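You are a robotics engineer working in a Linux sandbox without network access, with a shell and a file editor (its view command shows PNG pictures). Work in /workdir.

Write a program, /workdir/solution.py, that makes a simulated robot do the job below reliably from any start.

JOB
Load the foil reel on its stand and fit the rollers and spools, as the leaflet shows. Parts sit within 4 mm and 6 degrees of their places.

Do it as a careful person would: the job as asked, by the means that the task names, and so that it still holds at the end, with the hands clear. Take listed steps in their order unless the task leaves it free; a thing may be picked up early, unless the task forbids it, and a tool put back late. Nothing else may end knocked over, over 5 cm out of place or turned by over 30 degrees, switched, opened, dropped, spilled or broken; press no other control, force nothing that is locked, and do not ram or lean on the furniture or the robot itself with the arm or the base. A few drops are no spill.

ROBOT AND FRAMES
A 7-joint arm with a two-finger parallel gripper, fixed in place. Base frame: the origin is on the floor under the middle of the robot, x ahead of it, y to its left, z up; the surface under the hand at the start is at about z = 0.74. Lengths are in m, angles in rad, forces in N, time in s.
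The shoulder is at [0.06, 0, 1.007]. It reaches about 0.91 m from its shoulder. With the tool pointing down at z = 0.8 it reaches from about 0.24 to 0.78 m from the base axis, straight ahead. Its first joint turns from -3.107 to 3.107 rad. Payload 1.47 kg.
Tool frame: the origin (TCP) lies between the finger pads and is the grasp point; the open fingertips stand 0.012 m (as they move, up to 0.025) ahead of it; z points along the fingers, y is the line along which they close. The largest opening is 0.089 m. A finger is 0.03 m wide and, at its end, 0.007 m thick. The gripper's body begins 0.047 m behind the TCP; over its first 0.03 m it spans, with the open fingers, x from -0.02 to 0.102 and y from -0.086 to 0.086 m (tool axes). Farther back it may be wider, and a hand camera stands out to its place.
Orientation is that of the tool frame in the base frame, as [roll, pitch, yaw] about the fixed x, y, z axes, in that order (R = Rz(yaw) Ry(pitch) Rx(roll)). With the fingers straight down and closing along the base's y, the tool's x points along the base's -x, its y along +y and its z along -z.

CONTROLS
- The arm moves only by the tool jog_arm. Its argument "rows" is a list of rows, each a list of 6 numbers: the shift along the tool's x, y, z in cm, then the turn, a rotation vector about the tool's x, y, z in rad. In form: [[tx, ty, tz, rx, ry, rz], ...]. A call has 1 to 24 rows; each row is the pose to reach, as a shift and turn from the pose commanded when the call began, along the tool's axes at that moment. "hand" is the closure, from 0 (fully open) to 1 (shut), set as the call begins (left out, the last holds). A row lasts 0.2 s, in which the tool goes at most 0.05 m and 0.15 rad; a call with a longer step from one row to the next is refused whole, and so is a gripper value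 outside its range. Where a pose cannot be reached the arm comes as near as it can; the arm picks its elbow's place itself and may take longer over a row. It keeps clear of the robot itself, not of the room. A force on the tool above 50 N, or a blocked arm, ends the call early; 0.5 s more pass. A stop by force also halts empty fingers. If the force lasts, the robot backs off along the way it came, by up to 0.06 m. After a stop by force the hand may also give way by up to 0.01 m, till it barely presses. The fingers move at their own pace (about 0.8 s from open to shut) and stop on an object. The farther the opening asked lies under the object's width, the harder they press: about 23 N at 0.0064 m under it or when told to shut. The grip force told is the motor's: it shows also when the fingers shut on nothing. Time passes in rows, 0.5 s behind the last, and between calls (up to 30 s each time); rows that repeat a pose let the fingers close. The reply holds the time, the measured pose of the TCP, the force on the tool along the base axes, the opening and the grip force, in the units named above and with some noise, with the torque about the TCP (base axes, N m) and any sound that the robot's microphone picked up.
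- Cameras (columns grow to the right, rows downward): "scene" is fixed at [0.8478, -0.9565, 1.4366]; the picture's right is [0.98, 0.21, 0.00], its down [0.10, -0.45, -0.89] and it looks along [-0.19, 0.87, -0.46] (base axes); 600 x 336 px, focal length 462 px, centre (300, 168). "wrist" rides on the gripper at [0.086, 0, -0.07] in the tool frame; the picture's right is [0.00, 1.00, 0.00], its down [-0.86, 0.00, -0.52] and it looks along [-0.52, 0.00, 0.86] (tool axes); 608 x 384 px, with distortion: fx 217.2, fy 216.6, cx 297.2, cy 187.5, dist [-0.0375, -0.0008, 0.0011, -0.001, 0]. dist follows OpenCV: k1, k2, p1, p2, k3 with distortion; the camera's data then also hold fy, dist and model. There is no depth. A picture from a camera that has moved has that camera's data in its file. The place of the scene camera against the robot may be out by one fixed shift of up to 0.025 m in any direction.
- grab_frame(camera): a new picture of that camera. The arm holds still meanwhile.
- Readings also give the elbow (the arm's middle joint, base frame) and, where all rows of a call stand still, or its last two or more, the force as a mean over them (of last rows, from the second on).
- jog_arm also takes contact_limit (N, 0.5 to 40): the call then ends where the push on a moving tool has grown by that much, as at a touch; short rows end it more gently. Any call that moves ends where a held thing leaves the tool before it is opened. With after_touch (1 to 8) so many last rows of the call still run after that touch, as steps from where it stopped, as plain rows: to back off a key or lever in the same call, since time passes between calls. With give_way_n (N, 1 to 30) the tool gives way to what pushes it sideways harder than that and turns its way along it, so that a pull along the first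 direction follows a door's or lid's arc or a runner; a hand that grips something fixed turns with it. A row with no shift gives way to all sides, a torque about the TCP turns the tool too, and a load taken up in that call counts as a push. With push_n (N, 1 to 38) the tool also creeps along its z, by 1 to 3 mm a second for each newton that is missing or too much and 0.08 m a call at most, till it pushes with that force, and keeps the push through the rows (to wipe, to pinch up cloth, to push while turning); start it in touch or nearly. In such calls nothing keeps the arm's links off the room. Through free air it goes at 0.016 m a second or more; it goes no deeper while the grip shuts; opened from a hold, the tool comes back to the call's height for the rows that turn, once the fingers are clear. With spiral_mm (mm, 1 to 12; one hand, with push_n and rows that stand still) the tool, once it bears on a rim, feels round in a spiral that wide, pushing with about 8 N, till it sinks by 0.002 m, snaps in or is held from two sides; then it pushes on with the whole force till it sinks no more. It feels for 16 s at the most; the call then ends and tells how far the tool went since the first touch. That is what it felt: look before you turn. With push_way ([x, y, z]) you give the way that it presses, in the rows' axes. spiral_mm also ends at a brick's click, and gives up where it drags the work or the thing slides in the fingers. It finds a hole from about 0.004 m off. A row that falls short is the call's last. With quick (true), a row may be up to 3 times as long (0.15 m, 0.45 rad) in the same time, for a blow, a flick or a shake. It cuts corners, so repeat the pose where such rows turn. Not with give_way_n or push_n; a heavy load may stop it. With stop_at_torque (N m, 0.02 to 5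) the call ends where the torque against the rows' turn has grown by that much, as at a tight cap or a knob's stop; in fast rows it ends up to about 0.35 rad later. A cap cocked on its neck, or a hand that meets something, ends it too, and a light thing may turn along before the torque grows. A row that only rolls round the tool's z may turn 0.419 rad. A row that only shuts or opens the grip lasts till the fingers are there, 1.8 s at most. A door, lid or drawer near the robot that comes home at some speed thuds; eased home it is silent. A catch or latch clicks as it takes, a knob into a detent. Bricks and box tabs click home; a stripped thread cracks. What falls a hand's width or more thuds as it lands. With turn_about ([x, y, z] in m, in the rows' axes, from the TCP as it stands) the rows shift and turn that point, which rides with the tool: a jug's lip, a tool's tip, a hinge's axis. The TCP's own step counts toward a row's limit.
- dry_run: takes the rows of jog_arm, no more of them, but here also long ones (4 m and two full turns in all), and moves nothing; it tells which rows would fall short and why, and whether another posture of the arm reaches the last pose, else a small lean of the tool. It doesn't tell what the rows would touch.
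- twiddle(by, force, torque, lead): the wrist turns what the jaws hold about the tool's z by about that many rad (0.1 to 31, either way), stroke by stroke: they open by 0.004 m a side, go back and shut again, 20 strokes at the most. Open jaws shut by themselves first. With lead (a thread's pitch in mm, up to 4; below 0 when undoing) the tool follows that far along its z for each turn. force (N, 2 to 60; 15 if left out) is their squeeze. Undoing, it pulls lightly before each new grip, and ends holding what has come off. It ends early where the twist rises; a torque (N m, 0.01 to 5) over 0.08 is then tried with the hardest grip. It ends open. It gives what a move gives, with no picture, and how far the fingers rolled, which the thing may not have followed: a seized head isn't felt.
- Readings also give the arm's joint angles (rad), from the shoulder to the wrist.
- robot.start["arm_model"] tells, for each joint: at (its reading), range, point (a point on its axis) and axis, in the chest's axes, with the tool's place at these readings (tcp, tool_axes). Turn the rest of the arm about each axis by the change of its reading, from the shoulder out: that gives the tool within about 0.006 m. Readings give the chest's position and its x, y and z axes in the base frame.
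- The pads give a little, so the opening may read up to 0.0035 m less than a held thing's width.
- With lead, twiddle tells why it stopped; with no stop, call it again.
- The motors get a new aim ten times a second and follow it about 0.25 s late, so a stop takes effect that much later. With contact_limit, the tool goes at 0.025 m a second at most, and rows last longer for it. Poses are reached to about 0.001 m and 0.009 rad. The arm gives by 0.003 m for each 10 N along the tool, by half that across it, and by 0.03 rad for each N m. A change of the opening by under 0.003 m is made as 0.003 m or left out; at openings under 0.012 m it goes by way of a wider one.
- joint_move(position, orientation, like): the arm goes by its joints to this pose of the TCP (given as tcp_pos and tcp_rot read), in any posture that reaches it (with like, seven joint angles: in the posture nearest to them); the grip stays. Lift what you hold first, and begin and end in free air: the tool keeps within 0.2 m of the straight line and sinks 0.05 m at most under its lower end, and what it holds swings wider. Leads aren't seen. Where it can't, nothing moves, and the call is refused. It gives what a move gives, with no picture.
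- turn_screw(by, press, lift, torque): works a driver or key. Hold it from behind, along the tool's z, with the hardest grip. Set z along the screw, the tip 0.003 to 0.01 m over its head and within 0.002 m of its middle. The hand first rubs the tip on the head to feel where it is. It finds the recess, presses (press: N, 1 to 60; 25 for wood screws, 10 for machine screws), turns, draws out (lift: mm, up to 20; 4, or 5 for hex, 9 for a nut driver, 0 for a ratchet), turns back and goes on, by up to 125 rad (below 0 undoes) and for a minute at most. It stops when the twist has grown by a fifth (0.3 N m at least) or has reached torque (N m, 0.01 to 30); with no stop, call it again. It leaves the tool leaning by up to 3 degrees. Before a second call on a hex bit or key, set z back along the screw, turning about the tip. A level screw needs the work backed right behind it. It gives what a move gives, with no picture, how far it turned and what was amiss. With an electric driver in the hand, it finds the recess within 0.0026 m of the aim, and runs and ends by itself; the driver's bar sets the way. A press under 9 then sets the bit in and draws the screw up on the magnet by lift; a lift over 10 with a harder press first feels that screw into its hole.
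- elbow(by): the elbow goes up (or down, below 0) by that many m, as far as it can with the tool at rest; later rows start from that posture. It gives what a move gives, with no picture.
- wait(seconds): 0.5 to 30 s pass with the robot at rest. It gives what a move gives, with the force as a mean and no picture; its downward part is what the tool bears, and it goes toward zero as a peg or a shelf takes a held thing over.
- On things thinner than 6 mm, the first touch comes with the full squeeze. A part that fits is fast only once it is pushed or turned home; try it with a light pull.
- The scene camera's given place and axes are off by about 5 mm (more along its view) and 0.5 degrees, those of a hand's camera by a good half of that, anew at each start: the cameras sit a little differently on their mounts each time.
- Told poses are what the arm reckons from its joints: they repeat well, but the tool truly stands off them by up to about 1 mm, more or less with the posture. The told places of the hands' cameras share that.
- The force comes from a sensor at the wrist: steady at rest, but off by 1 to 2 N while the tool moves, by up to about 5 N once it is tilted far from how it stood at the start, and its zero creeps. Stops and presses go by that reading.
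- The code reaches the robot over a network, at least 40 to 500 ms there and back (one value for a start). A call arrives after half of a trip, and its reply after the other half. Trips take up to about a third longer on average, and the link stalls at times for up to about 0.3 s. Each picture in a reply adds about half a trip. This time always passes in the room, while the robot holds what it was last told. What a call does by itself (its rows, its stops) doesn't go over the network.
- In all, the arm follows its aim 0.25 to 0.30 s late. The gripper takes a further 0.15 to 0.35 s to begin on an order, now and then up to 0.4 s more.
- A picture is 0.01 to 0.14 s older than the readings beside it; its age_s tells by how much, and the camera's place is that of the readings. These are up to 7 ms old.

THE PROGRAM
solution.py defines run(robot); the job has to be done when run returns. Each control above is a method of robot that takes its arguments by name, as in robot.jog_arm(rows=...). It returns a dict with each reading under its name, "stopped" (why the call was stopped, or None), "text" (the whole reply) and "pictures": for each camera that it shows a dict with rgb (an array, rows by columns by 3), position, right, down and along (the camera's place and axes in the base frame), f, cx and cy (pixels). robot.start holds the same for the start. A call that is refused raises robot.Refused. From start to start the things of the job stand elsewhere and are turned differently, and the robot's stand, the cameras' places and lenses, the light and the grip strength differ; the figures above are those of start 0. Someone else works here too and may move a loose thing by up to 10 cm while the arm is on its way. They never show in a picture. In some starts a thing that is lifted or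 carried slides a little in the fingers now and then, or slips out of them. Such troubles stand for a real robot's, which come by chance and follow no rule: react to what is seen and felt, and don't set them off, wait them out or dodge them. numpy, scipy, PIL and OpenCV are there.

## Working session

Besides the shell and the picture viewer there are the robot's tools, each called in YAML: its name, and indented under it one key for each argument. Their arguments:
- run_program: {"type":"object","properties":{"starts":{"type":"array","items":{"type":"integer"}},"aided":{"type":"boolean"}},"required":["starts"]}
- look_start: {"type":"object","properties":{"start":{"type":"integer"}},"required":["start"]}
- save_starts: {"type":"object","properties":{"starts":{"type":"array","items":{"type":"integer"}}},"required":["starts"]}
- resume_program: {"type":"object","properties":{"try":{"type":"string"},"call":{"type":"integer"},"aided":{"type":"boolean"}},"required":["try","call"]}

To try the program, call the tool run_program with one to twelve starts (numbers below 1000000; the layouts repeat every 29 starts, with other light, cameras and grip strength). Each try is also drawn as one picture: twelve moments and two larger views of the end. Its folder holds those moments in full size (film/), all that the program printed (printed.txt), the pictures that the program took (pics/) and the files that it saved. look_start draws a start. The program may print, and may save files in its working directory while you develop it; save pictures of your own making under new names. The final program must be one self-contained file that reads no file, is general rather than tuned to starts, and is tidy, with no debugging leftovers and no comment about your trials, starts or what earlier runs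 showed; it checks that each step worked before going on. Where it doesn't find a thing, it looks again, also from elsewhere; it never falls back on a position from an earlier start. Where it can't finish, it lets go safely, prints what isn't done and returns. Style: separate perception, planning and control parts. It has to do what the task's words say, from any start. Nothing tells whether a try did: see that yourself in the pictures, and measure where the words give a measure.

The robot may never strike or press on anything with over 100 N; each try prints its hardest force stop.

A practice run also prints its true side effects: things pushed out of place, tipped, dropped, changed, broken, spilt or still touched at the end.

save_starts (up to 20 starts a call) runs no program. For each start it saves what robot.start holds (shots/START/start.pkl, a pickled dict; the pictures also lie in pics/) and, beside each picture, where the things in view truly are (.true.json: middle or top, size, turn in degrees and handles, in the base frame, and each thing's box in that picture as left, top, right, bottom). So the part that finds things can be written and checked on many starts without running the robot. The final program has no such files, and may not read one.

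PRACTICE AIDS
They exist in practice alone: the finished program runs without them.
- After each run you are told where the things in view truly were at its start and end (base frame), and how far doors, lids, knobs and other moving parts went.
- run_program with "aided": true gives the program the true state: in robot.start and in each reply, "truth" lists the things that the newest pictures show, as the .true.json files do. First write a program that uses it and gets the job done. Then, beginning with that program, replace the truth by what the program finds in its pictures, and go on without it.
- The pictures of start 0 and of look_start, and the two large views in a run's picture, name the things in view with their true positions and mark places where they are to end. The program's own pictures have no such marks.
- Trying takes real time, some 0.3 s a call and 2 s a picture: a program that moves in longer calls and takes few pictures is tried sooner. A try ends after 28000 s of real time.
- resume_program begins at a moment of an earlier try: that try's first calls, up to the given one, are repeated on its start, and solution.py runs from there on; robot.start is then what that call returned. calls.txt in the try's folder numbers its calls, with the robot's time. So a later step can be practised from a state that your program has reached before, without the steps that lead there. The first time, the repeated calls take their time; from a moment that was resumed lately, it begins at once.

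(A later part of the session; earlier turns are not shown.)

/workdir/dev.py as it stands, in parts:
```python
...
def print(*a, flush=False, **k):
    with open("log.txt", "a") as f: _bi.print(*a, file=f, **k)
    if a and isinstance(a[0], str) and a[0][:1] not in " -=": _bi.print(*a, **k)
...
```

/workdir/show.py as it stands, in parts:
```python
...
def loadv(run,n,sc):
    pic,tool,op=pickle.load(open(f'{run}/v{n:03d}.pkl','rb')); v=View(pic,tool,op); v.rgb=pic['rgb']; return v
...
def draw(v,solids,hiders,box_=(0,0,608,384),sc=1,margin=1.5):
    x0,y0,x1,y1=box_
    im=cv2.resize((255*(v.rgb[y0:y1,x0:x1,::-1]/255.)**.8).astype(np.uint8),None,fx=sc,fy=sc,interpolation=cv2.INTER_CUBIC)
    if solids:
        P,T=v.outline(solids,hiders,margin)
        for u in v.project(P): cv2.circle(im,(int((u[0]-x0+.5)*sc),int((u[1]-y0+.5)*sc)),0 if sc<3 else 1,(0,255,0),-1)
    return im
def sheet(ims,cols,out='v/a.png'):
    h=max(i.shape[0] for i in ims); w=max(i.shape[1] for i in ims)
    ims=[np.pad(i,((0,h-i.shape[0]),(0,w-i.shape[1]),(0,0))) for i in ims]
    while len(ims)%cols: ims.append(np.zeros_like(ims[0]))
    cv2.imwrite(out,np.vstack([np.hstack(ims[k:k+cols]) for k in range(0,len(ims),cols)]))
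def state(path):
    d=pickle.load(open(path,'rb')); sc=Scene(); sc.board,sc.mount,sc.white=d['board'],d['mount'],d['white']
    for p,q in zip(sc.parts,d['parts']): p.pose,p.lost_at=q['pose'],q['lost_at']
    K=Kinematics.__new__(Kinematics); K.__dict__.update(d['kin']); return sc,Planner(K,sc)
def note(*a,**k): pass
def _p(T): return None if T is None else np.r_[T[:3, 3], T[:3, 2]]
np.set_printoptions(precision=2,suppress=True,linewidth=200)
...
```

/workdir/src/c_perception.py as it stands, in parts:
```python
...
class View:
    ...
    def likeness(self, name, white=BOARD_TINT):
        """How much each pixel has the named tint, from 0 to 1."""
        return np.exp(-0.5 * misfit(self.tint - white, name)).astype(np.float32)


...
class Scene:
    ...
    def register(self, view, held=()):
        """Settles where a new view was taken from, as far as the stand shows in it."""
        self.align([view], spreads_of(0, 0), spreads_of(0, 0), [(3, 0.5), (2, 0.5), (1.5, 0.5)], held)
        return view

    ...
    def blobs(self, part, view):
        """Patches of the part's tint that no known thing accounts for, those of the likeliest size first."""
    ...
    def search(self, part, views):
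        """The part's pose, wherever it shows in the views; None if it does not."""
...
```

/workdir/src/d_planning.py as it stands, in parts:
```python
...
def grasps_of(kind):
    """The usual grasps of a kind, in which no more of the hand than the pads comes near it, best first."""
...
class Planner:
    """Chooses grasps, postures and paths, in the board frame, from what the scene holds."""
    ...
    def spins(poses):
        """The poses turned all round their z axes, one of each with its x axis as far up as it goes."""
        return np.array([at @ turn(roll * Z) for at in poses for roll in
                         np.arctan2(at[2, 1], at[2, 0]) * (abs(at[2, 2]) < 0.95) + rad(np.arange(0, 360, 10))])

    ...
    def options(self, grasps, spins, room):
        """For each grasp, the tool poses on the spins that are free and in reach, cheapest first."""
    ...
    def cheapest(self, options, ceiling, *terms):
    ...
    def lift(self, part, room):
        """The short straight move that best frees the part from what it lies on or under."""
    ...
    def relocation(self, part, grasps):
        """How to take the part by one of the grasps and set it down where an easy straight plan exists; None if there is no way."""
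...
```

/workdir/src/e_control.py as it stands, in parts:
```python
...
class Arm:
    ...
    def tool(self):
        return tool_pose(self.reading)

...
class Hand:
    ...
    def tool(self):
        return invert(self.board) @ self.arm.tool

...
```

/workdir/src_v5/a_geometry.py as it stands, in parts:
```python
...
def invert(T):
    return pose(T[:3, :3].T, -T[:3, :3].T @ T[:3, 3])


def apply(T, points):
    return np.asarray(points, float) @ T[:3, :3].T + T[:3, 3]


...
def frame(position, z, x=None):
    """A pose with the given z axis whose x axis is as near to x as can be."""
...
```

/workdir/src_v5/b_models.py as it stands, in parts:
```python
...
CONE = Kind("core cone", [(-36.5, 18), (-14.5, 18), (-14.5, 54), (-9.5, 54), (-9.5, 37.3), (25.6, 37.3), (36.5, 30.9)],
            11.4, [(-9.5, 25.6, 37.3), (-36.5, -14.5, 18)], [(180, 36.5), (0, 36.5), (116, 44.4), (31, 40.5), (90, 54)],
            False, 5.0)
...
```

```bash
cd /workdir && ls runs | tail -20; grep -n -v "^    \(register\|trace\|opening\|settle\|insert\)\|^  view" runs/028_start184/log.txt | tail -60 | cut -c1-220
```

```text
025_start164
026_start153
027_start165
027_start166
027_start167
027_start168
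027_start169
027_start170
027_start171
027_start172
027_start173
027_start174
027_start176
027_start178
028_start180
028_start183
028_start184
028_start186
028_start187
028_start188
311:    check lock pin at=[317.81  23.33   6.92  -0.59   0.8   -0.14] d=[-0.39  0.1  -0.04] agree=0.64
312:    check lock pin at=[317.89  23.29   7.22  -0.59   0.8   -0.13] d=[ 0.08 -0.04  0.3 ] agree=0.58
314:    gripped opening=18.0 force=[-0.1  0.6  0.3] q=[ 0.27  1.1  -0.04  0.9  -0.17  1.03  2.04]
322:    fit_held firm=0.78 loose=0.79 slide=[0.44 0.07 1.16]
323:    held d=[-0.36  0.14  0.62  0.    2.46 -0.4 ] agree=0.79 t=0.08
332:    check lock pin at=[ 63.57  80.2  104.95  -0.01  -0.    -1.  ] d=[-0.66 -0.16 -0.46] agree=0.79
333:    confirm errors=[-0.05  0.93  0.41] seated=True
334:-- call 342 t=752: guide roller
337:    check guide roller at=[-329.41 -119.09   10.92    1.      0.     -0.  ] d=[0.81 0.39 0.17] agree=0.81
338:    check guide roller at=[-329.87  -53.99   10.9     1.     -0.      0.01] d=[0.23 0.37 0.02] agree=0.78
339:== guide roller 0.8s G2.0 w22.0 [ 0.    0.   22.46  1.    0.    0.  ] take z[ 0.01 -0.   -1.  ] x[ 1.   -0.    0.01] c0.1 leave z[ 0.    0.77 -0.64] x[ 1. -0.  0.] c1.1
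343:    check guide roller at=[-329.72  -54.23   10.9     1.     -0.      0.  ] d=[ 0.15 -0.24  0.  ] agree=0.74
344:    check guide roller at=[-329.52  -54.21   11.21    1.     -0.      0.01] d=[0.2  0.01 0.31] agree=0.77
346:    gripped opening=21.6 force=[-1.8 -0.1  0.6] q=[ 1.22  0.68  0.    1.62 -0.    0.85  2.  ]
347:    FORCED DROP guide roller [-177.24  -19.08   81.27    0.99   -0.13   -0.08]
351:guide roller: it slipped out of the fingers.
352:-- call 362 t=789: guide roller
357:    check guide roller at=[-329.66 -119.37   11.49    1.     -0.     -0.01] d=[0.56 0.11 0.75] agree=0.78
358:    search guide roller at=[-180.92  -15.35   16.99    0.98   -0.13    0.12] t=3.69
363:    check guide roller at=[-330.26 -119.52   10.58    1.      0.      0.01] d=[-0.05 -0.04 -0.16] agree=0.77
365:    check guide roller at=[-180.91  -15.19   16.44    0.98   -0.13    0.12] d=[ 0.01 -0.    0.01] agree=0.77
366:== guide roller 0.8s G1.3 w22.0 [ 0.    0.   18.46  1.    0.    0.  ] take z[ 0.12 -0.02 -0.99] x[ 0.98 -0.13  0.12] c0.0 leave z[ 0.    0.77 -0.64] x[ 1. -0.  0.] c1.1
370:    check guide roller at=[-180.65  -15.17   16.6     0.99   -0.13    0.11] d=[0.26 0.02 0.16] agree=0.81
371:    check guide roller at=[-181.04  -15.15   16.49    0.98   -0.13    0.12] d=[-0.39  0.02 -0.12] agree=0.76
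373:    gripped opening=21.6 force=[-0.6  0.7  0.4] q=[ 1.01  0.69 -0.01  1.59 -0.14  0.9   2.  ]
378:    fit_held firm=0.59 loose=0.59 slide=[0.4  0.13 0.13]
379:    held d=[-0.28  0.13 -0.26 -0.   -0.04  0.  ] agree=0.59 t=0.09
387:    check guide roller at=[-30.94 -10.16  39.64   1.    -0.01  -0.  ] d=[ 0.44 -0.31 -0.16] agree=0.47
388:    confirm errors=[0.04 0.67 0.66] seated=True
389:-- call 397 t=857: guide roller
392:    check guide roller at=[-329.67 -119.35   10.76    1.      0.      0.  ] d=[0.55 0.13 0.02] agree=0.79
393:== guide roller 0.4s G2.0 w22.0 [ 0.    0.   22.46  1.    0.    0.  ] take z[ 0.  0. -1.] x[1. 0. 0.] c0.2 leave z[ 0.  0. -1.] x[1. 0. 0.] c0.1
397:    check guide roller at=[-329.26 -119.24   10.71    1.     -0.     -0.  ] d=[ 0.4   0.11 -0.05] agree=0.68
398:    check guide roller at=[-329.55 -119.24   10.65    1.     -0.     -0.  ] d=[-0.29 -0.   -0.06] agree=0.72
400:    gripped opening=22.0 force=[-1.6 -0.3  0.6] q=[ 1.26  0.51  0.    1.91 -0.01  0.72  2.06]
401:    FORCED DROP guide roller [-185.55  -65.76   70.43    1.     -0.     -0.  ]
405:guide roller: it slipped out of the fingers.
406:-- call 416 t=888: guide roller
411:    search guide roller at=None t=5.39
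416:    search guide roller at=None t=3.59
421:    search guide roller at=None t=6.31
426:    check edge spool at=[216.19 -95.1   15.07  -0.01   0.01   1.  ] d=[ 0.08 -0.16  0.07] agree=0.76
427:    search guide roller at=[-206.21  -63.72   11.      1.     -0.06   -0.  ] t=4.36
433:    check guide roller at=[-201.14  -59.87   11.03    1.      0.06    0.  ] d=[ 0.04 -0.01  0.03] agree=0.43
434:== guide roller 0.4s G1.4 w22.0 [ 7.    0.   18.46  1.    0.    0.  ] take z[ 0.01 -0.17 -0.98] x[1.   0.06 0.  ] c1.4 leave z[ 0.  0. -1.] x[1. 0. 0.] c0.2
438:    check guide roller at=None d=None agree=0.14
439:guide roller: it is not where it was.
440:-- call 442 t=953: guide roller
445:    search guide roller at=None t=3.73
450:    search guide roller at=None t=3.51
455:    search guide roller at=[-177.73  -63.04   14.53   -1.      0.06    0.02] t=4.15
461:    check guide roller at=[-177.64  -59.94   14.     -0.99   -0.1     0.08] d=[-0.02  0.01 -0.01] agree=0.6
462:== guide roller 0.5s G1.3 w22.0 [ 0.    0.   18.46  1.    0.    0.  ] take z[-0.06 -0.18 -0.98] x[-0.99 -0.1   0.08] c0.6 leave z[-0.    0.17 -0.98] x[-1.  0.  0.] c0.1
466:    check guide roller at=None d=None agree=0.14
467:guide roller: it is not where it was.
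468:-- call 464 t=1000: guide roller
473:    search guide roller at=[-26.62  -4.6   21.9   -1.    -0.     0.02] t=4.78
479:    check guide roller at=[-29.09   2.41  23.01  -1.    -0.02   0.  ] d=[-0.1  -0.01  0.01] agree=0.43
480:== guide roller 0.3s NONE
481:== guide roller 0.1s NONE
```

```bash
cd /workdir && export OMP_NUM_THREADS=1 OPENBLAS_NUM_THREADS=1; sed -n 400,482p runs/028_start184/log.txt | grep -n "view\|search\|check" | cut -c1-150 | head -60; ls runs/028_start184 | tail -30; cat tscene.py | head -20
```

```text
8:  view 70 t=890
10:  view 71 t=893
12:    search guide roller at=None t=5.39
13:  view 72 t=901
15:  view 73 t=904
17:    search guide roller at=None t=3.59
18:  view 74 t=912
20:  view 75 t=914
22:    search guide roller at=None t=6.31
23:  view 76 t=924
25:  view 77 t=928
27:    check edge spool at=[216.19 -95.1   15.07  -0.01   0.01   1.  ] d=[ 0.08 -0.16  0.07] agree=0.76
28:    search guide roller at=[-206.21  -63.72   11.      1.     -0.06   -0.  ] t=4.36
29:  view 78 t=938
31:  view 79 t=945
34:    check guide roller at=[-201.14  -59.87   11.03    1.      0.06    0.  ] d=[ 0.04 -0.01  0.03] agree=0.43
37:  view 80 t=953
39:    check guide roller at=None d=None agree=0.14
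42:  view 81 t=956
44:  view 82 t=958
46:    search guide roller at=None t=3.73
47:  view 83 t=965
49:  view 84 t=968
51:    search guide roller at=None t=3.51
52:  view 85 t=976
54:  view 86 t=978
56:    search guide roller at=[-177.73  -63.04   14.53   -1.      0.06    0.02] t=4.15
57:  view 87 t=989
59:  view 88 t=995
62:    check guide roller at=[-177.64  -59.94   14.     -0.99   -0.1     0.08] d=[-0.02  0.01 -0.01] agree=0.6
65:  view 89 t=1000
67:    check guide roller at=None d=None agree=0.14
70:  view 90 t=1002
72:  view 91 t=1005
74:    search guide roller at=[-26.62  -4.6   21.9   -1.    -0.     0.02] t=4.78
75:  view 92 t=1012
77:  view 93 t=1014
80:    check guide roller at=[-29.09   2.41  23.01  -1.    -0.02   0.  ] d=[-0.1  -0.01  0.01] agree=0.43
v064.pkl
v065.pkl
v066.pkl
v067.pkl
v068.pkl
v069.pkl
v070.pkl
v071.pkl
v072.pkl
v073.pkl
v074.pkl
v075.pkl
v076.pkl
v077.pkl
v078.pkl
v079.pkl
v080.pkl
v081.pkl
v082.pkl
v083.pkl
v084.pkl
v085.pkl
v086.pkl
v087.pkl
v088.pkl
v089.pkl
v090.pkl
v091.pkl
v092.pkl
v093.pkl
import sys,pickle,json,time,os
def note(*a,**k): pass
for f in ('a_geometry','b_models','c_perception','d_planning'):
    if os.path.exists(f'src/{f}.py'): exec(compile(open(f'src/{f}.py').read(),f'src/{f}.py','exec'))
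def things(i):
    th=[]
    for c in ('scene','wrist'):
        for t in json.load(open(f'shots/{i}/pics/000_{c}.true.json'))['things']:
            if not any(u['name']==t['name'] and u['centre']==t['centre'] for u in th): th.append(t)
    return th
def true_board(th):
    b=[t for t in th if 'cork' in t['name']][0]
    R=turn(rad(b['yaw']-90)*Z)
    return shift(1000*np.array(b['centre']))@R@shift(186.2,101.8,-30)
class TS: pass
def load(i):
    th=things(i); st=pickle.load(open(f'shots/{i}/start.pkl','rb'))
    sc=TS(); sc.board=true_board(th); sc.parts=job_parts(); Bi=invert(sc.board)
    for p in sc.parts: p.pose=p.cradle
    sp=[p for p in sc.parts if p.kind is SPOOL]
```

```bash
cd /workdir && export OMP_NUM_THREADS=1 OPENBLAS_NUM_THREADS=1; cat > t30.py <<'E'
from show import *
run=sys.argv[1]; sc,pl=state(f'{run}/state{sys.argv[2]}.pkl')
if ',' in sys.argv[3]: print('board frame', apply(invert(sc.board),1000*np.array(eval(sys.argv[3]))))
ims=[]
for n in sys.argv[4:]:
    v=loadv(run,int(n),sc); sc.register(v); ims.append(draw(v,[],[]))
sheet(ims,2)
E
python t30.py runs/028_start184 416 0.369,0.463,0.769 70 71 78 79 87 88
```

```text
board frame [-186.06  -61.97   17.11]
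```

View /workdir/v/a.png

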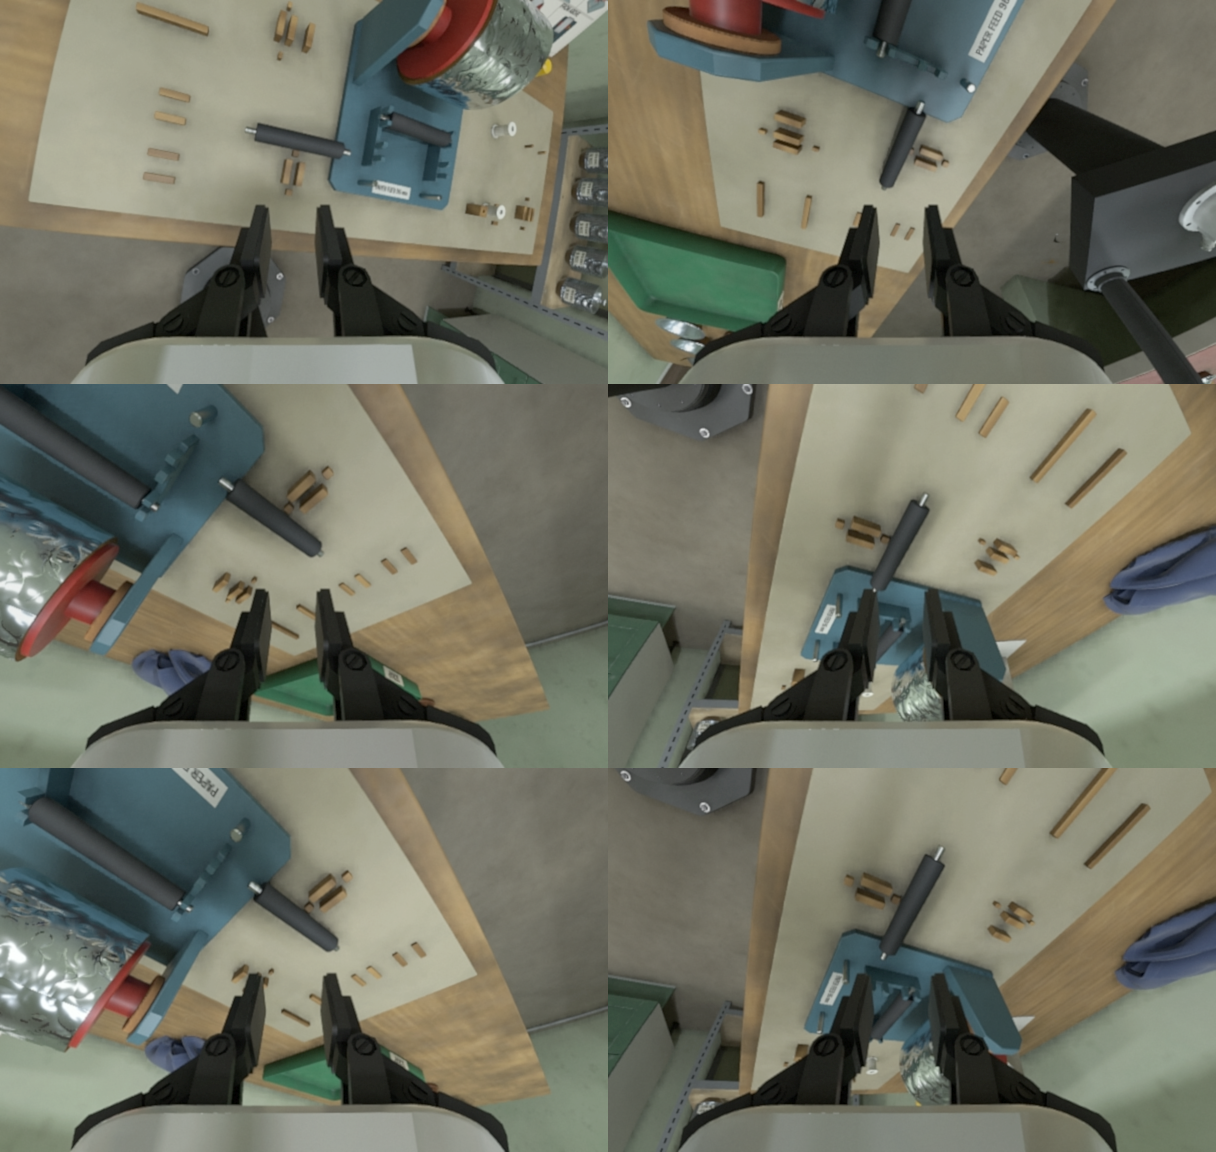

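```bash
cd /workdir && export OMP_NUM_THREADS=1 OPENBLAS_NUM_THREADS=1; cat > t31.py <<'E'
from show import *
run=sys.argv[1]; sc,pl=state(f'{run}/state{sys.argv[2]}.pkl'); part=sc.parts[int(sys.argv[3])]; part.pose=None
ims=[]
for n in sys.argv[4:]:
    v=loadv(run,int(n),sc); sc.register(v); im=draw(v,[],[])
    L=v.likeness(part.kind,sc.white); im[L>0.2]=im[L>0.2]//2+np.array([0,0,120],np.uint8)
    bl=sc.blobs(part,v)
    for k,b in enumerate(bl):
        cs,_=cv2.findContours(b.astype(np.uint8),cv2.RETR_EXTERNAL,cv2.CHAIN_APPROX_NONE); cv2.drawContours(im,cs,-1,(0,255,0),1)
        cv2.putText(im,str(k),tuple(int(x) for x in np.argwhere(b).mean(0)[::-1]),0,.5,(0,255,255),1)
    ims.append(im)
    t=time.time(); print(n,len(bl),_p(sc.search(part,[v])),round(time.time()-t,1))
sheet(ims,2)
E
python t31.py runs/028_start184 416 7 70 71 78 79
```

```text
Traceback (most recent call last):
  File "/workdir/t31.py", line 12, in <module>
    t=time.time(); print(n,len(bl),_p(sc.search(part,[v])),round(time.time()-t,1))
                                   ^^
NameError: name '_p' is not defined. Did you mean: 'np'?
```

View /workdir/v/a.png

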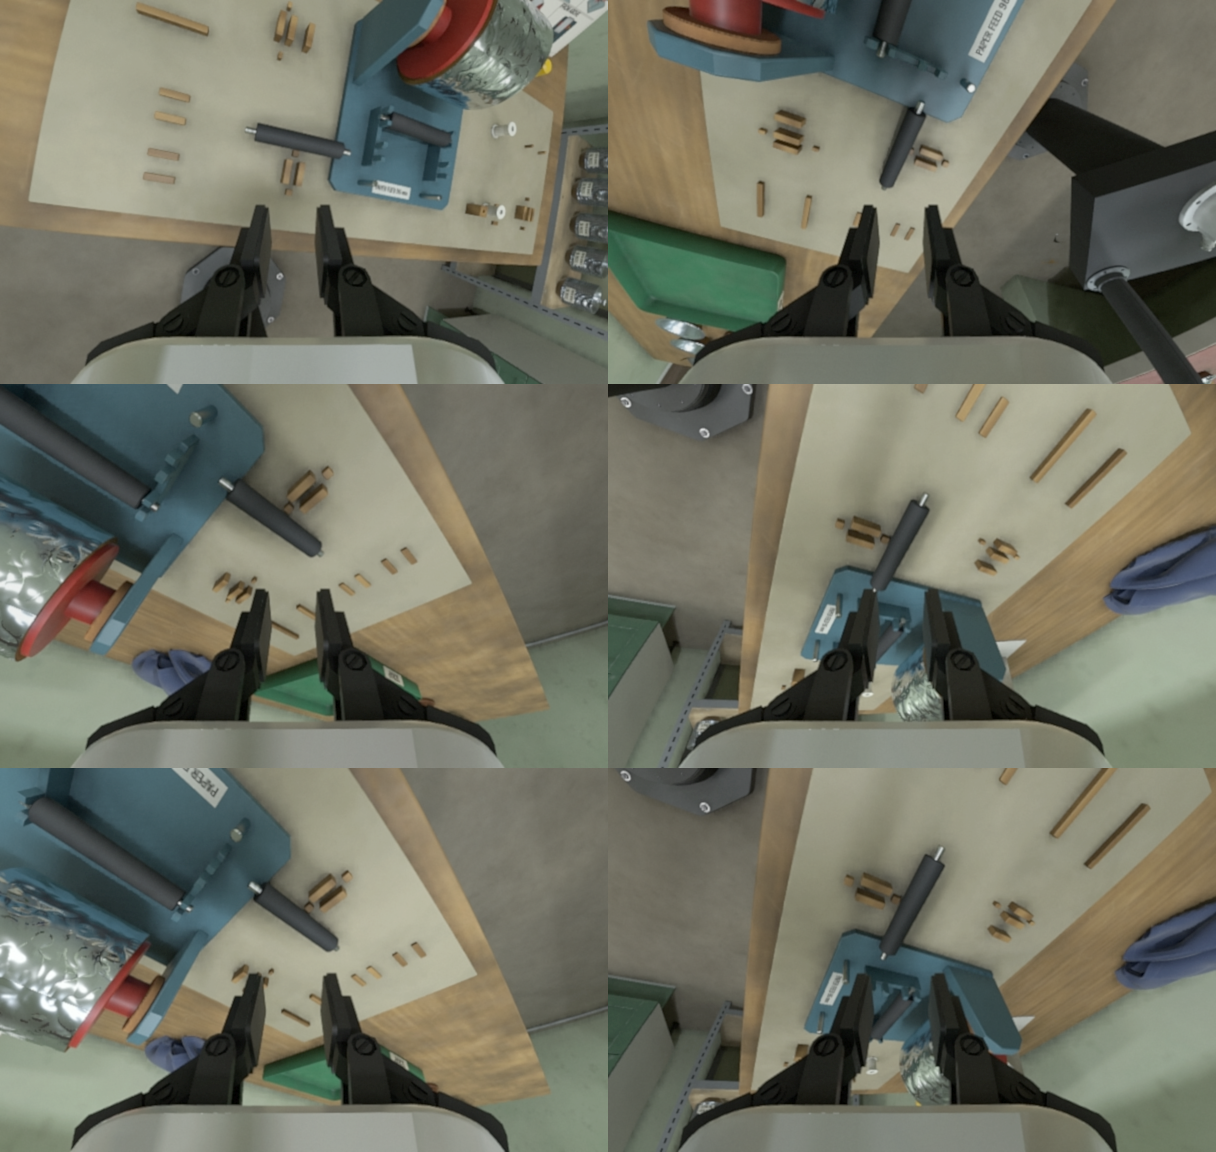

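```bash
cd /workdir && export OMP_NUM_THREADS=1 OPENBLAS_NUM_THREADS=1; sed -i 's/^def _p(T)/def P_(T)/' show.py; sed -i 's/_p(sc/P_(sc/; s/^sheet(ims,2)/sheet([cv2.resize(i,None,fx=.75,fy=.75,interpolation=cv2.INTER_AREA) for i in ims],2)/' t31.py; python t31.py runs/028_start184 416 7 70 71 78 79
```

```text
70 2 [-264.9  -211.11   48.72    0.24    0.54    0.81] 1.7
71 4 None 2.9
78 2 None 1.4
79 1 None 0.9
```

View /workdir/v/a.png

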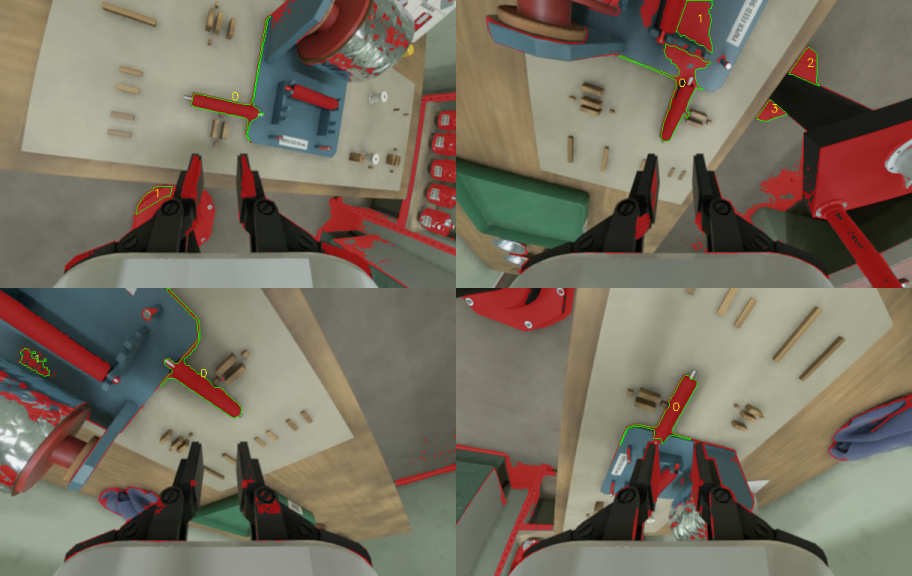

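```bash
cd /workdir && f(){ grep -v "^    \(register\|trace\|opening\|settle\|insert\|fit_held\)\|^  view" $1; }; f runs/028_start188/log.txt | tail -48 | cut -c1-200
```

```text
    search guide roller at=None t=4.96
    search guide roller at=[325.64 267.63  -1.     0.64   0.77   0.  ] t=4.74
    check guide roller at=None d=None agree=0.24
    search guide roller at=None t=4.63
    search guide roller at=None t=6.55
    search guide roller at=None t=6.17
    search guide roller at=None t=5.26
    swing [ 0.89 -0.01  0.    2.29  0.72  0.69 -0.54] [ 1.02 -0.   -0.13  2.29  0.72  0.7  -0.55] [ 0.22  0.32 -0.43  0.32 -0.05  0.09]
    check guide roller at=[-330.97 -119.5    11.12    1.      0.      0.01] d=[-0.66 -0.31  0.23] agree=0.79
    search guide roller at=None t=5.22
    search guide roller at=None t=6.33
    search guide roller at=None t=3.78
    search guide roller at=[-138.09  -14.36   35.69    0.86    0.1     0.5 ] t=4.28
    check guide roller at=[-329.77 -119.84   10.6     1.      0.     -0.01] d=[ 0.54 -0.65 -0.28] agree=0.75
    check guide roller at=[-137.29  -13.96   35.52    0.87    0.1     0.49] d=[0.02 0.01 0.01] agree=0.76
== guide roller 0.8s G1.2 w22.0 [ 0.    0.   14.96  0.97  0.   -0.26] take z[ 0.24  0.03 -0.97] x[0.96 0.11 0.24] c0.0 leave z[-0.26  0.48 -0.84] x[ 0.97  0.13 -0.22] c0.9
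    check guide roller at=[-137.36  -14.23   35.62    0.87    0.09    0.49] d=[-0.06 -0.27  0.09] agree=0.76
    check guide roller at=[-137.9   -14.28   35.64    0.86    0.09    0.5 ] d=[-0.54 -0.05  0.03] agree=0.78
    gripped opening=22.0 force=[-0.6 -0.5  0.4] q=[ 0.87  0.34  0.03  2.13 -0.43  0.72  1.92]
    STOP stopped in row 9: the held thing left the tool; the commanded pose is  [0.0, -0.4, 1.2]
guide roller: it slipped out of the fingers.
-- call 579 t=1429: guide roller
    search guide roller at=[  0.45 240.59  -1.     1.     0.01   0.  ] t=5.5
    check guide roller at=None d=None agree=0.17
    search guide roller at=None t=4.78
    search guide roller at=[-155.09   12.02   46.48    0.46    0.52    0.72] t=8.83
    check guide roller at=None d=None agree=0.23
    search guide roller at=None t=2.52
    search guide roller at=[-134.61  -11.51   36.16   -0.86   -0.03   -0.5 ] t=6.27
    check guide roller at=[-330.34 -119.82   10.98    1.      0.      0.01] d=[-0.03 -0.63  0.09] agree=0.75
    check guide roller at=[-134.92  -11.45   36.62   -0.86   -0.03   -0.51] d=[ 0. -0.  0.] agree=0.76
== guide roller 0.8s G1.2 w22.0 [ 0.    0.   14.96 -0.97  0.    0.26] take z[ 0.27  0.01 -0.96] x[0.96 0.04 0.27] c0.0 leave z[-0.26  0.48 -0.84] x[ 0.97  0.13 -0.22] c0.9
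    check guide roller at=[-135.03  -11.51   36.58   -0.86   -0.04   -0.51] d=[-0.11 -0.06 -0.04] agree=0.8
    check guide roller at=[-134.99  -11.49   36.63   -0.86   -0.04   -0.51] d=[0.04 0.01 0.05] agree=0.77
    gripped opening=21.6 force=[-1.2 -0.6  0.8] q=[ 0.91  0.35 -0.01  2.1  -0.41  0.74  1.95]
    STOP stopped in row 10: the force on the tool changed by as much as was ask [0.5, -1.0, -0.3]
guide roller: the arm was stopped on its way.
    STOP stopped in row 23: the force on the tool changed by as much as was ask [-0.1, -0.3, -0.2]
-- call 636 t=1575: guide roller
    check edge spool at=[198.17 -81.83  14.68  -0.01  -0.01   1.  ] d=[ 0.12  0.1  -0.32] agree=0.71
    check guide roller at=[211.72 133.9   10.88   1.     0.03   0.  ] d=[ 0.02  0.06 -0.12] agree=0.83
== guide roller 0.5s G1.3 w22.0 [ 0.    0.   18.46 -1.    0.    0.  ] take z[-0.01  0.17 -0.98] x[-1.   -0.03 -0.  ] c1.5 leave z[ 0.    0.64 -0.77] x[-1.  0. -0.] c1.0
    check guide roller at=[211.4  133.58  10.68   1.     0.03  -0.  ] d=[-0.32 -0.32 -0.2 ] agree=0.83
    check guide roller at=[211.43 133.64  11.01   1.     0.04  -0.01] d=[0.03 0.06 0.32] agree=0.8
    gripped opening=22.0 force=[ 0.5 -0.2  0.4] q=[ 0.26  1.01  0.03  1.09  0.1   0.89 -2.18]
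    STOP stopped in row 8: the held thing left the tool; the commanded pose is  [0.0, 0.0, 0.6]
guide roller: it slipped out of the fingers.
DEV ABORT
```

```bash
cd /workdir && f(){ grep -v "^    \(register\|trace\|opening\|settle\|insert\|fit_held\)" $1; }; f runs/028_start183/log.txt | grep -A32 "FORCED DROP core" | tail -36 | cut -c1-170
```

```text
    FORCED DROP core cone [126.6   81.52  94.77   1.     0.    -0.  ]
core cone: it slipped out of the fingers.
-- call 183 t=446: core cone
  view 27 t=448
  view 28 t=452
    check edge spool at=None d=None agree=0.04
    check edge spool at=None d=None agree=0.14
    search core cone at=[210.32  80.74  36.5    0.     0.    -1.  ] t=1.36
    search edge spool at=[191.7   25.81  15.    -0.    -0.     1.  ] t=0.56
    search edge spool at=[326.53 103.    15.    -0.     0.     1.  ] t=2.4
  view 29 t=461
  view 30 t=467
    check edge spool at=[191.69  25.73  14.65   0.    -0.02   1.  ] d=[-0.01 -0.08 -0.35] agree=0.76
    check edge spool at=[326.08 102.03  16.02   0.01   0.     1.  ] d=[-0.45 -0.97  1.02] agree=0.76
    check core cone at=[210.22  80.71  36.39   0.    -0.    -1.  ] d=[ 0.02  0.04 -0.11] agree=0.69
== core cone 0.6s NONE
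== core cone 10.9s NONE
== core cone 12.1s NONE
core cone: no grasp reaches it.
-- call 193 t=467: core cone
  view 31 t=500
  view 32 t=504
    check core cone at=[350.53 -86.87  53.77  -1.     0.02  -0.  ] d=[-0.   -1.65  0.05] agree=0.73
    check edge spool at=[192.2   25.67  14.93  -0.02  -0.     1.  ] d=[ 0.5  -0.14 -0.07] agree=0.62
    check edge spool at=[326.63 102.74  15.69  -0.01   0.02   1.  ] d=[ 0.1  -0.26  0.69] agree=0.95
    search core cone at=[210.37  80.74  36.5   -0.    -0.    -1.  ] t=1.18
  view 33 t=510
  view 34 t=516
    check edge spool at=[191.89  25.16  16.14  -0.    -0.01   1.  ] d=[ 0.19 -0.65  1.14] agree=0.79
    check core cone at=[210.38  80.81  36.36  -0.     0.    -1.  ] d=[ 0.02  0.03 -0.14] agree=0.69
== core cone 0.9s NONE
== core cone 11.6s NONE
== core cone 6.3s NONE
```

```bash
cd /workdir && sed -n '/-- call 579/,$p' runs/028_start188/log.txt | grep -v "register\|settle\|search\|check" | cut -c1-200 | tail -42; grep -c "slipped" runs/028_start188/log.txt; grep "slipped\|FORCED\|^-- call" runs/028_start188/log.txt
```

```text
-- call 579 t=1429: guide roller
  view 101 t=1431
  view 102 t=1434
  view 103 t=1447
  view 104 t=1454
  view 105 t=1463
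  view 106 t=1466
  view 107 t=1480
  view 108 t=1486
  view 109 t=1491
  view 110 t=1494
  view 111 t=1504
  view 112 t=1511
== guide roller 0.8s G1.2 w22.0 [ 0.    0.   14.96 -0.97  0.    0.26] take z[ 0.27  0.01 -0.96] x[0.96 0.04 0.27] c0.0 leave z[-0.26  0.48 -0.84] x[ 0.97  0.13 -0.22] c0.9
    opening 38.0 -> 38.0 F=0.1
  view 113 t=1516
    opening 0.0 -> 21.6 F=21.1
    gripped opening=21.6 force=[-1.2 -0.6  0.8] q=[ 0.91  0.35 -0.01  2.1  -0.41  0.74  1.95]
    trace True 23 [0.7  0.19 0.1  2.22 0.09 0.69 1.39] [ 0.2   0.41 -0.62 -0.12  0.25 -0.04] zmax 89.0
    trace True 23 [0.54 0.1  0.15 2.36 0.62 0.53 0.83] [-0.65 -0.18  0.85  0.24 -0.04  0.33] zmax 99.0
    trace True 23 [ 0.59  0.01 -0.01  2.49  1.12  0.39  0.29] [-0.95  0.21 -0.94 -0.22  0.26  0.08] zmax 106.0
    STOP stopped in row 10: the force on the tool changed by as much as was ask [0.5, -1.0, -0.3]
guide roller: the arm was stopped on its way.
    trace True 14 [ 0.38  0.28 -0.19  2.12  0.81  0.71  0.36] [-0.01  0.35  0.11  0.02  0.24 -0.24] zmax 122.0
    trace True 37 [ 0.15  0.74 -0.01  1.23  0.64  1.    0.55] [ 0.57  0.38  0.31 -0.12 -0.1  -0.01] zmax 173.0
    STOP stopped in row 23: the force on the tool changed by as much as was ask [-0.1, -0.3, -0.2]
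    opening 32.0 -> 32.0 F=0.1
-- call 636 t=1575: guide roller
  view 114 t=1581
  view 115 t=1586
== guide roller 0.5s G1.3 w22.0 [ 0.    0.   18.46 -1.    0.    0.  ] take z[-0.01  0.17 -0.98] x[-1.   -0.03 -0.  ] c1.5 leave z[ 0.    0.64 -0.77] x[-1.  0. -0.] c1.0
    opening 29.0 -> 28.8 F=0.1
  view 116 t=1594
    opening 0.0 -> 22.0 F=21.2
    gripped opening=22.0 force=[ 0.5 -0.2  0.4] q=[ 0.26  1.01  0.03  1.09  0.1   0.89 -2.18]
    STOP stopped in row 8: the held thing left the tool; the commanded pose is  [0.0, 0.0, 0.6]
    trace False 26 [ 0.29  0.74 -0.22  1.45  0.02  0.67 -1.88] [ 0.37  0.36 -1.02 -0.   -0.12 -0.  ] zmax 93.0
    opening 26.0 -> 25.9 F=0.1
guide roller: it slipped out of the fingers.
DEV ABORT
7
-- call 20 t=47: cork brake disc
    FORCED DROP cork brake disc [-186.37 -101.13   84.9     1.      0.      0.  ]
cork brake disc: it slipped out of the fingers.
-- call 41 t=103: cork brake disc
-- call 83 t=203: core cone
    FORCED DROP core cone [-183.65   91.36  192.96    1.      0.02   -0.  ]
core cone: it slipped out of the fingers.
-- call 104 t=250: core cone
-- call 139 t=348: core cone
-- call 179 t=468: core cone
-- call 219 t=597: core cone
-- call 254 t=694: foil reel
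-- call 291 t=793: core cone
-- call 322 t=871: brass collar
-- call 356 t=947: lock pin
-- call 382 t=1003: lock pin
    FORCED DROP lock pin [191.96  14.08  54.29   0.05  -1.    -0.  ]
lock pin: it slipped out of the fingers.
-- call 404 t=1044: lock pin
-- call 447 t=1131: guide roller
guide roller: it slipped out of the fingers.
-- call 469 t=1175: guide roller
    FORCED DROP guide roller [-116.96  -31.44   86.18    0.99    0.11    0.12]
guide roller: it slipped out of the fingers.
-- call 499 t=1232: guide roller
-- call 513 t=1261: guide roller
guide roller: it slipped out of the fingers.
-- call 579 t=1429: guide roller
-- call 636 t=1575: guide roller
guide roller: it slipped out of the fingers.
```

```bash
cd /workdir && export OMP_NUM_THREADS=1 OPENBLAS_NUM_THREADS=1; cat > t32.py <<'E'
from show import *
sc,pl=state('runs/028_start183/state193.pkl'); part=sc.parts[1]
part.pose=frame([210.3,80.8,36.5],-Z,X)
print([ (p.kind.name,P_(p.pose)) for p in sc.parts])
print('shoulder',apply(invert(sc.board),pl.kinematics.shoulder))
room=pl.room(part); kind=CONE; grasps=grasps_of(CONE); lift=pl.lift(part,room); print(lift[0][:3,3],len(grasps))
opts=pl.options(grasps,pl.spins([part.pose]),room)
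print(sum(bool(o) for o in opts))
for g,o in list(zip(grasps,opts)):
    if o:
        m=pl.cheapest(o[:6],np.inf,g,kind,room,lift,pl.TAKING)
        print(round(g.cost,1),g.width,P_(g.hold),len(o),round(o[0][0],1),m and round(m.cost,1))
E
python t32.py | head -50
```

```text
[('cork brake disc', array([-109.34,   80.32,   95.02,    1.  ,   -0.  ,   -0.02])), ('core cone', array([210.3,  80.8,  36.5,  -0. ,  -0. ,  -1. ])), ('foil reel', array([-345.6 ,   67.65,   60.26,    1.  ,   -0.  ,   -0.  ])), ('core cone', array([350.53, -85.22,  53.72,  -1.  ,   0.  ,  -0.  ])), ('brass collar', array([254.99, -99.9 ,  18.58,   1.  ,  -0.02,  -0.01])), ('lock pin', array([473.3 ,  26.53,  -5.  ,   0.77,  -0.62,  -0.16])), ('guide roller', array([-330.63,  -54.29,   10.59,    1.  ,   -0.  ,   -0.  ])), ('guide roller', array([-330.21, -119.47,   10.83,    1.  ,   -0.  ,    0.01])), ('edge spool', array([191.7 ,  25.81,  15.  ,  -0.  ,  -0.  ,   1.  ])), ('edge spool', array([326.53, 103.  ,  15.  ,  -0.  ,   0.  ,   1.  ]))]
shoulder [-127.41 -457.43  255.17]
[ 0.  0. 25.] 231
93
1.0 36 [ 0.    0.   39.76  0.    0.    1.  ] 33 0.0 0.2
1.0 36 [-7.    0.   39.76  0.    0.    1.  ] 34 0.0 0.2
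1.0 36 [ 7.    0.   39.76  0.    0.    1.  ] 33 0.0 0.2
1.1 36 [ 0.    0.   43.26  0.    0.    1.  ] 33 0.0 0.0
1.1 36 [-7.    0.   43.26  0.    0.    1.  ] 34 0.0 0.0
1.1 36 [ 7.    0.   43.26  0.    0.    1.  ] 33 0.0 0.0
1.2 36 [-32.5    0.    14.26  -1.     0.     0.  ] 4 0.6 None
1.2 36 [-32.5    0.    17.76  -1.     0.     0.  ] 3 0.8 None
1.3 36 [-32.5    0.     9.26  -1.     0.     0.  ] 8 0.6 None
1.4 36 [-13.6    0.    42.39  -0.26   0.     0.97] 33 0.0 0.0
1.4 36 [13.6   0.   42.39  0.26  0.    0.97] 34 0.3 0.3
1.4 36 [ 0.    0.   45.76  0.    0.    1.  ] 33 0.0 0.0
1.5 36 [-7.    0.   45.76  0.    0.    1.  ] 34 0.0 0.0
1.5 36 [ 7.    0.   45.76  0.    0.    1.  ] 33 0.0 0.0
1.7 36 [-31.63   0.    24.36  -0.97   0.     0.26] 11 0.4 None
1.7 36 [-6.6   0.   44.89 -0.26  0.    0.97] 33 0.0 0.0
1.7 36 [ 6.6   0.   44.89  0.26  0.    0.97] 34 0.3 0.3
1.7 36 [-13.6    0.    44.89  -0.26   0.     0.97] 33 0.0 0.0
1.7 36 [13.6   0.   44.89  0.26  0.    0.97] 34 0.3 0.3
1.7 36 [-6.6   0.   42.39 -0.26  0.    0.97] 33 0.0 0.3
1.7 36 [ 6.6   0.   42.39  0.26  0.    0.97] 34 0.3 0.5
1.7 36 [-19.75   0.    39.84  -0.5    0.     0.87] 25 0.1 0.3
1.7 36 [19.75  0.   39.84  0.5   0.    0.87] 21 0.6 0.8
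1.8 36 [-17.6    0.    42.39  -0.26   0.     0.97] 33 0.0 0.0
1.8 36 [17.6   0.   42.39  0.26  0.    0.97] 34 0.3 0.3
1.8 36 [-36.5    0.    14.26  -1.     0.     0.  ] 7 0.6 None
1.8 36 [-36.5    0.     9.26  -1.     0.     0.  ] 8 0.6 None
1.8 36 [-23.75   0.    39.84  -0.5    0.     0.87] 25 0.1 0.1
1.8 36 [23.75  0.   39.84  0.5   0.    0.87] 22 0.6 0.6
1.8 36 [-36.5    0.    17.76  -1.     0.     0.  ] 7 0.8 None
1.9 36 [-35.63   0.    20.86  -0.97   0.     0.26] 11 0.4 None
1.9 36 [-25.03   0.    38.29  -0.71   0.     0.71] 22 0.2 0.2
1.9 36 [25.03  0.   38.29  0.71  0.    0.71] 21 0.9 0.9
1.9 36 [ 0.4   0.   44.89 -0.26  0.    0.97] 33 0.0 0.2
1.9 36 [-0.4   0.   44.89  0.26  0.    0.97] 34 0.3 0.4
1.9 36 [-35.63   0.    15.86  -0.97   0.     0.26] 12 0.4 None
1.9 36 [-19.75   0.    42.34  -0.5    0.     0.87] 25 0.1 0.1
1.9 36 [19.75  0.   42.34  0.5   0.    0.87] 21 0.6 0.6
1.9 36 [-35.63   0.    24.36  -0.97   0.     0.26] 11 0.4 None
1.9 36 [-32.5    0.    20.26  -1.     0.     0.  ] 1 1.3 None
1.9 36 [-31.63   0.    26.86  -0.97   0.     0.26] 11 0.4 0.8
1.9 36 [-17.6    0.    44.89  -0.26   0.     0.97] 33 0.0 0.0
1.9 36 [17.6   0.   44.89  0.26  0.    0.97] 34 0.3 0.3
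2.0 36 [-29.08   0.    33.01  -0.87   0.     0.5 ] 18 0.3 0.5
2.0 36 [29.08  0.   33.01  0.87  0.    0.5 ] 18 1.2 1.4
2.0 36 [-29.03   0.    35.79  -0.71   0.     0.71] 22 0.2 0.2
```

```bash
cd /workdir && export OMP_NUM_THREADS=1 OPENBLAS_NUM_THREADS=1; cat > t32.py <<'E'
from show import *
sc,pl=state('runs/028_start183/state193.pkl'); part=sc.parts[1]
part.pose=frame([210.3,80.8,36.5],-Z,X)
ot=Planner.transfer
def tr(self,part,grasps,source,lift,goals,carry,room):
    r=ot(self,part,grasps,source,lift,goals,carry,room)
    print('transfer',len(grasps),P_(source),'->',len(goals),P_(goals[0]), r and (round(r[0].cost,1),P_(r[0].hold),round(r[1].cost,1),round(r[2].cost,1),P_(r[2].tool@r[0].hold)))
    return r
Planner.transfer=tr
print(pl.relocation(part,grasps_of(CONE)))
E
python t32.py | head -50; grep "^==" runs/028_start183/log.txt | head -5 | cut -c1-200
```

```text
transfer 75 [210.3  80.8  36.5  -0.   -0.   -1. ] -> 1 [-215.5   70.2   54.     1.     0.     0. ] None
transfer 75 [210.3  80.8  36.5  -0.   -0.   -1. ] -> 1 [220.  120.   36.5   0.    0.   -1. ] (np.float64(1.1), array([ 0.  ,  0.  , 43.26,  0.  ,  0.  ,  1.  ]), np.float64(0.0), np.float64(0.0), array([220. , 120. ,  36.5,   0. ,   0. ,  -1. ]))
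transfer 231 [220.  120.   36.5   0.    0.   -1. ] -> 1 [-70.8  80.3  95.    1.    0.    0. ] None
transfer 75 [210.3  80.8  36.5  -0.   -0.   -1. ] -> 1 [220.  120.   36.5   0.    0.    1. ] None
None
== cork brake disc 1.7s G1.3 w60.0 [11.    0.   10.83 -1.    0.    0.  ] take z[-0.  0. -1.] x[-1.  0.  0.] c0.0 leave z[ 0. -0. -1.] x[-1. -0. -0.] c0.8
== cork brake disc 1.0s NONE
== cork brake disc 12.9s G1.8 w60.0 [ 0.    0.   18.33 -0.    0.   -1.  ] take z[ 0.  0. -1.] x[ 1.   -0.01  0.  ] c1.1 leave z[-0.  0. -1.] x[ 1. -0. -0.] c1.1
== cork brake disc 1.1s NONE
== cork brake disc 14.1s G1.8 w60.0 [ 0.    0.   18.33 -0.    0.   -1.  ] take z[-0. -0. -1.] x[ 0.54  0.84 -0.01] c1.1 leave z[-0. -0. -1.] x[ 0.34  0.94 -0.  ] c1.1
```

```bash
cd /workdir && for d in runs/02[0-7]_start*; do n=$(grep -c "slipped" $d/log.txt 2>/dev/null); t=$(grep -c "^-- call" $d/log.txt 2>/dev/null); echo "$(basename $d) attempts=$t slips=$n $(grep slipped $d/log.txt | cut -d: -f1 | tr '\n' ',')"; done | awk '$2!="attempts=0"' | tail -60
```

```text
020_start122 attempts=18 slips=3 foil reel,guide roller,edge spool,
020_start125 attempts=11 slips=0 
020_start126 attempts=15 slips=0 
020_start128 attempts=15 slips=0 
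020_start129 attempts=18 slips=4 lock pin,lock pin,lock pin,edge spool,
020_start138 attempts=9 slips=2 core cone,core cone,
021_start128 attempts=6 slips=0 
022_start126 attempts=7 slips=0 
023_start126 attempts=6 slips=0 
024_start138 attempts=8 slips=0 
025_start146 attempts=11 slips=0 
025_start148 attempts=10 slips=0 
025_start150 attempts=12 slips=1 foil reel,
025_start152 attempts=11 slips=0 
025_start153 attempts=10 slips=0 
025_start156 attempts=14 slips=0 
025_start159 attempts=12 slips=0 
025_start160 attempts=13 slips=1 guide roller,
025_start161 attempts=10 slips=0 
025_start162 attempts=12 slips=1 edge spool,
025_start163 attempts=10 slips=0 
025_start164 attempts=13 slips=1 core cone,
026_start153 attempts=2 slips=0 
027_start165 attempts=10 slips=0 
027_start166 attempts=11 slips=0 
027_start167 attempts=10 slips=0 
027_start168 attempts=10 slips=0 
027_start169 attempts=17 slips=5 foil reel,core cone,brass collar,brass collar,guide roller,
027_start170 attempts=11 slips=0 
027_start171 attempts=13 slips=0 
027_start172 attempts=10 slips=0 
027_start173 attempts=14 slips=3 foil reel,edge spool,edge spool,
027_start174 attempts=10 slips=0 
027_start176 attempts=11 slips=0 
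027_start178 attempts=13 slips=1 foil reel,
```

```bash
cd /workdir && export OMP_NUM_THREADS=1 OPENBLAS_NUM_THREADS=1; f(){ grep -v "^    \(register\|trace\|opening\|settle\|insert\|fit_held\)" $1; }; f runs/028_start187/log.txt | sed -n '/FORCED DROP guide/,$p' | cut -c1-150 | head -40; ls runs/028_start187/state* | tail -4
```

```text
    FORCED DROP guide roller [-100.7   -16.42   89.36    1.     -0.05    0.04]
guide roller: it slipped out of the fingers.
-- call 319 t=811: guide roller
  view 49 t=813
  view 50 t=816
    search guide roller at=None t=3.44
    swing [ 0.48 -0.11  0.    2.34  0.22  0.67 -1.76] [ 0.37 -0.11  0.11  2.34  0.23  0.67 -1.77] [-0.09 -0.41  0.08  0.04 -0.14 -0.16]
  view 51 t=822
  view 52 t=824
    check edge spool at=[216.06  35.09  15.82  -0.01   0.01   1.  ] d=[0.   0.17 0.82] agree=0.66
    search guide roller at=[-117.9    20.86   23.     -0.99   -0.12    0.  ] t=0.86
    swing [ 0.83  0.02  0.    2.24 -0.2   0.68 -2.17] [ 0.69  0.02  0.14  2.24 -0.2   0.67 -2.17] [ 0.43  0.21 -0.29 -0.18 -0.12 -0.09]
  view 53 t=829
  view 54 t=836
    check guide roller at=[-330.25 -119.6    10.05    1.      0.      0.  ] d=[ 0.23 -0.25 -0.58] agree=0.54
    check guide roller at=[-118.2    20.95   22.92    0.99    0.11    0.01] d=[ 0.08  0.06 -0.08] agree=0.55
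== guide roller 0.2s NONE
== guide roller 0.2s NONE
== guide roller 3.4s G1.3 w8.0M [-74.     0.1   10.11  -0.99   0.    -0.15] take z[-0.14  0.02 -0.99] x[-0.98 -0.12  0.14] c0.0 leave z[-0.15  0.04 -0
  view 55 t=862
    check guide roller at=None d=None agree=0.41
guide roller: it is not where it was.
-- call 337 t=862: guide roller
  view 56 t=864
  view 57 t=867
    search guide roller at=[-118.74   20.93   23.      0.99    0.12    0.  ] t=3.08
    swing [ 0.83  0.02  0.    2.24 -0.2   0.68 -2.17] [ 0.58  0.02  0.25  2.24 -0.21  0.68 -2.17] [-0.18  0.19  0.37 -0.03 -0.12 -0.15]
    swing [ 0.83  0.02  0.    2.24 -0.2   0.68 -2.17] [ 0.59  0.03  0.25  2.24 -0.21  0.68 -2.16] [-0.18  0.19  0.37 -0.04 -0.13  0.02]
  view 58 t=875
    swing [0.68 0.03 0.   2.23 0.26 0.7  1.75] [0.53 0.03 0.15 2.22 0.25 0.7  1.76] [-0.08 -0.17 -0.42 -0.04  0.23  0.03]
    swing [0.68 0.03 0.   2.23 0.26 0.7  1.75] [0.53 0.03 0.15 2.22 0.25 0.7  1.76] [-0.17 -0.2  -0.39  0.06  0.28 -0.04]
  view 59 t=883
    check guide roller at=[-329.95 -119.66   10.08    1.      0.01   -0.  ] d=[ 0.53 -0.31 -0.55] agree=0.56
    check guide roller at=[-118.21   20.97   22.9     0.99    0.12    0.  ] d=[-0.02  0.05 -0.1 ] agree=0.58
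== guide roller 0.3s NONE
== guide roller 0.2s NONE
== guide roller 3.5s G1.4 w8.2M [-73.13   1.75  13.11  -0.99   0.03  -0.1 ] take z[-0.09 -0.01 -1.  ] x[-0.99 -0.09  0.1 ] c0.0 leave z[-0.1 -0.  -1. 
  view 60 t=909
    check guide roller at=None d=None agree=0.39
guide roller: it is not where it was.
runs/028_start187/state319.pkl
runs/028_start187/state337.pkl
runs/028_start187/state353.pkl
runs/028_start187/state462.pkl
```

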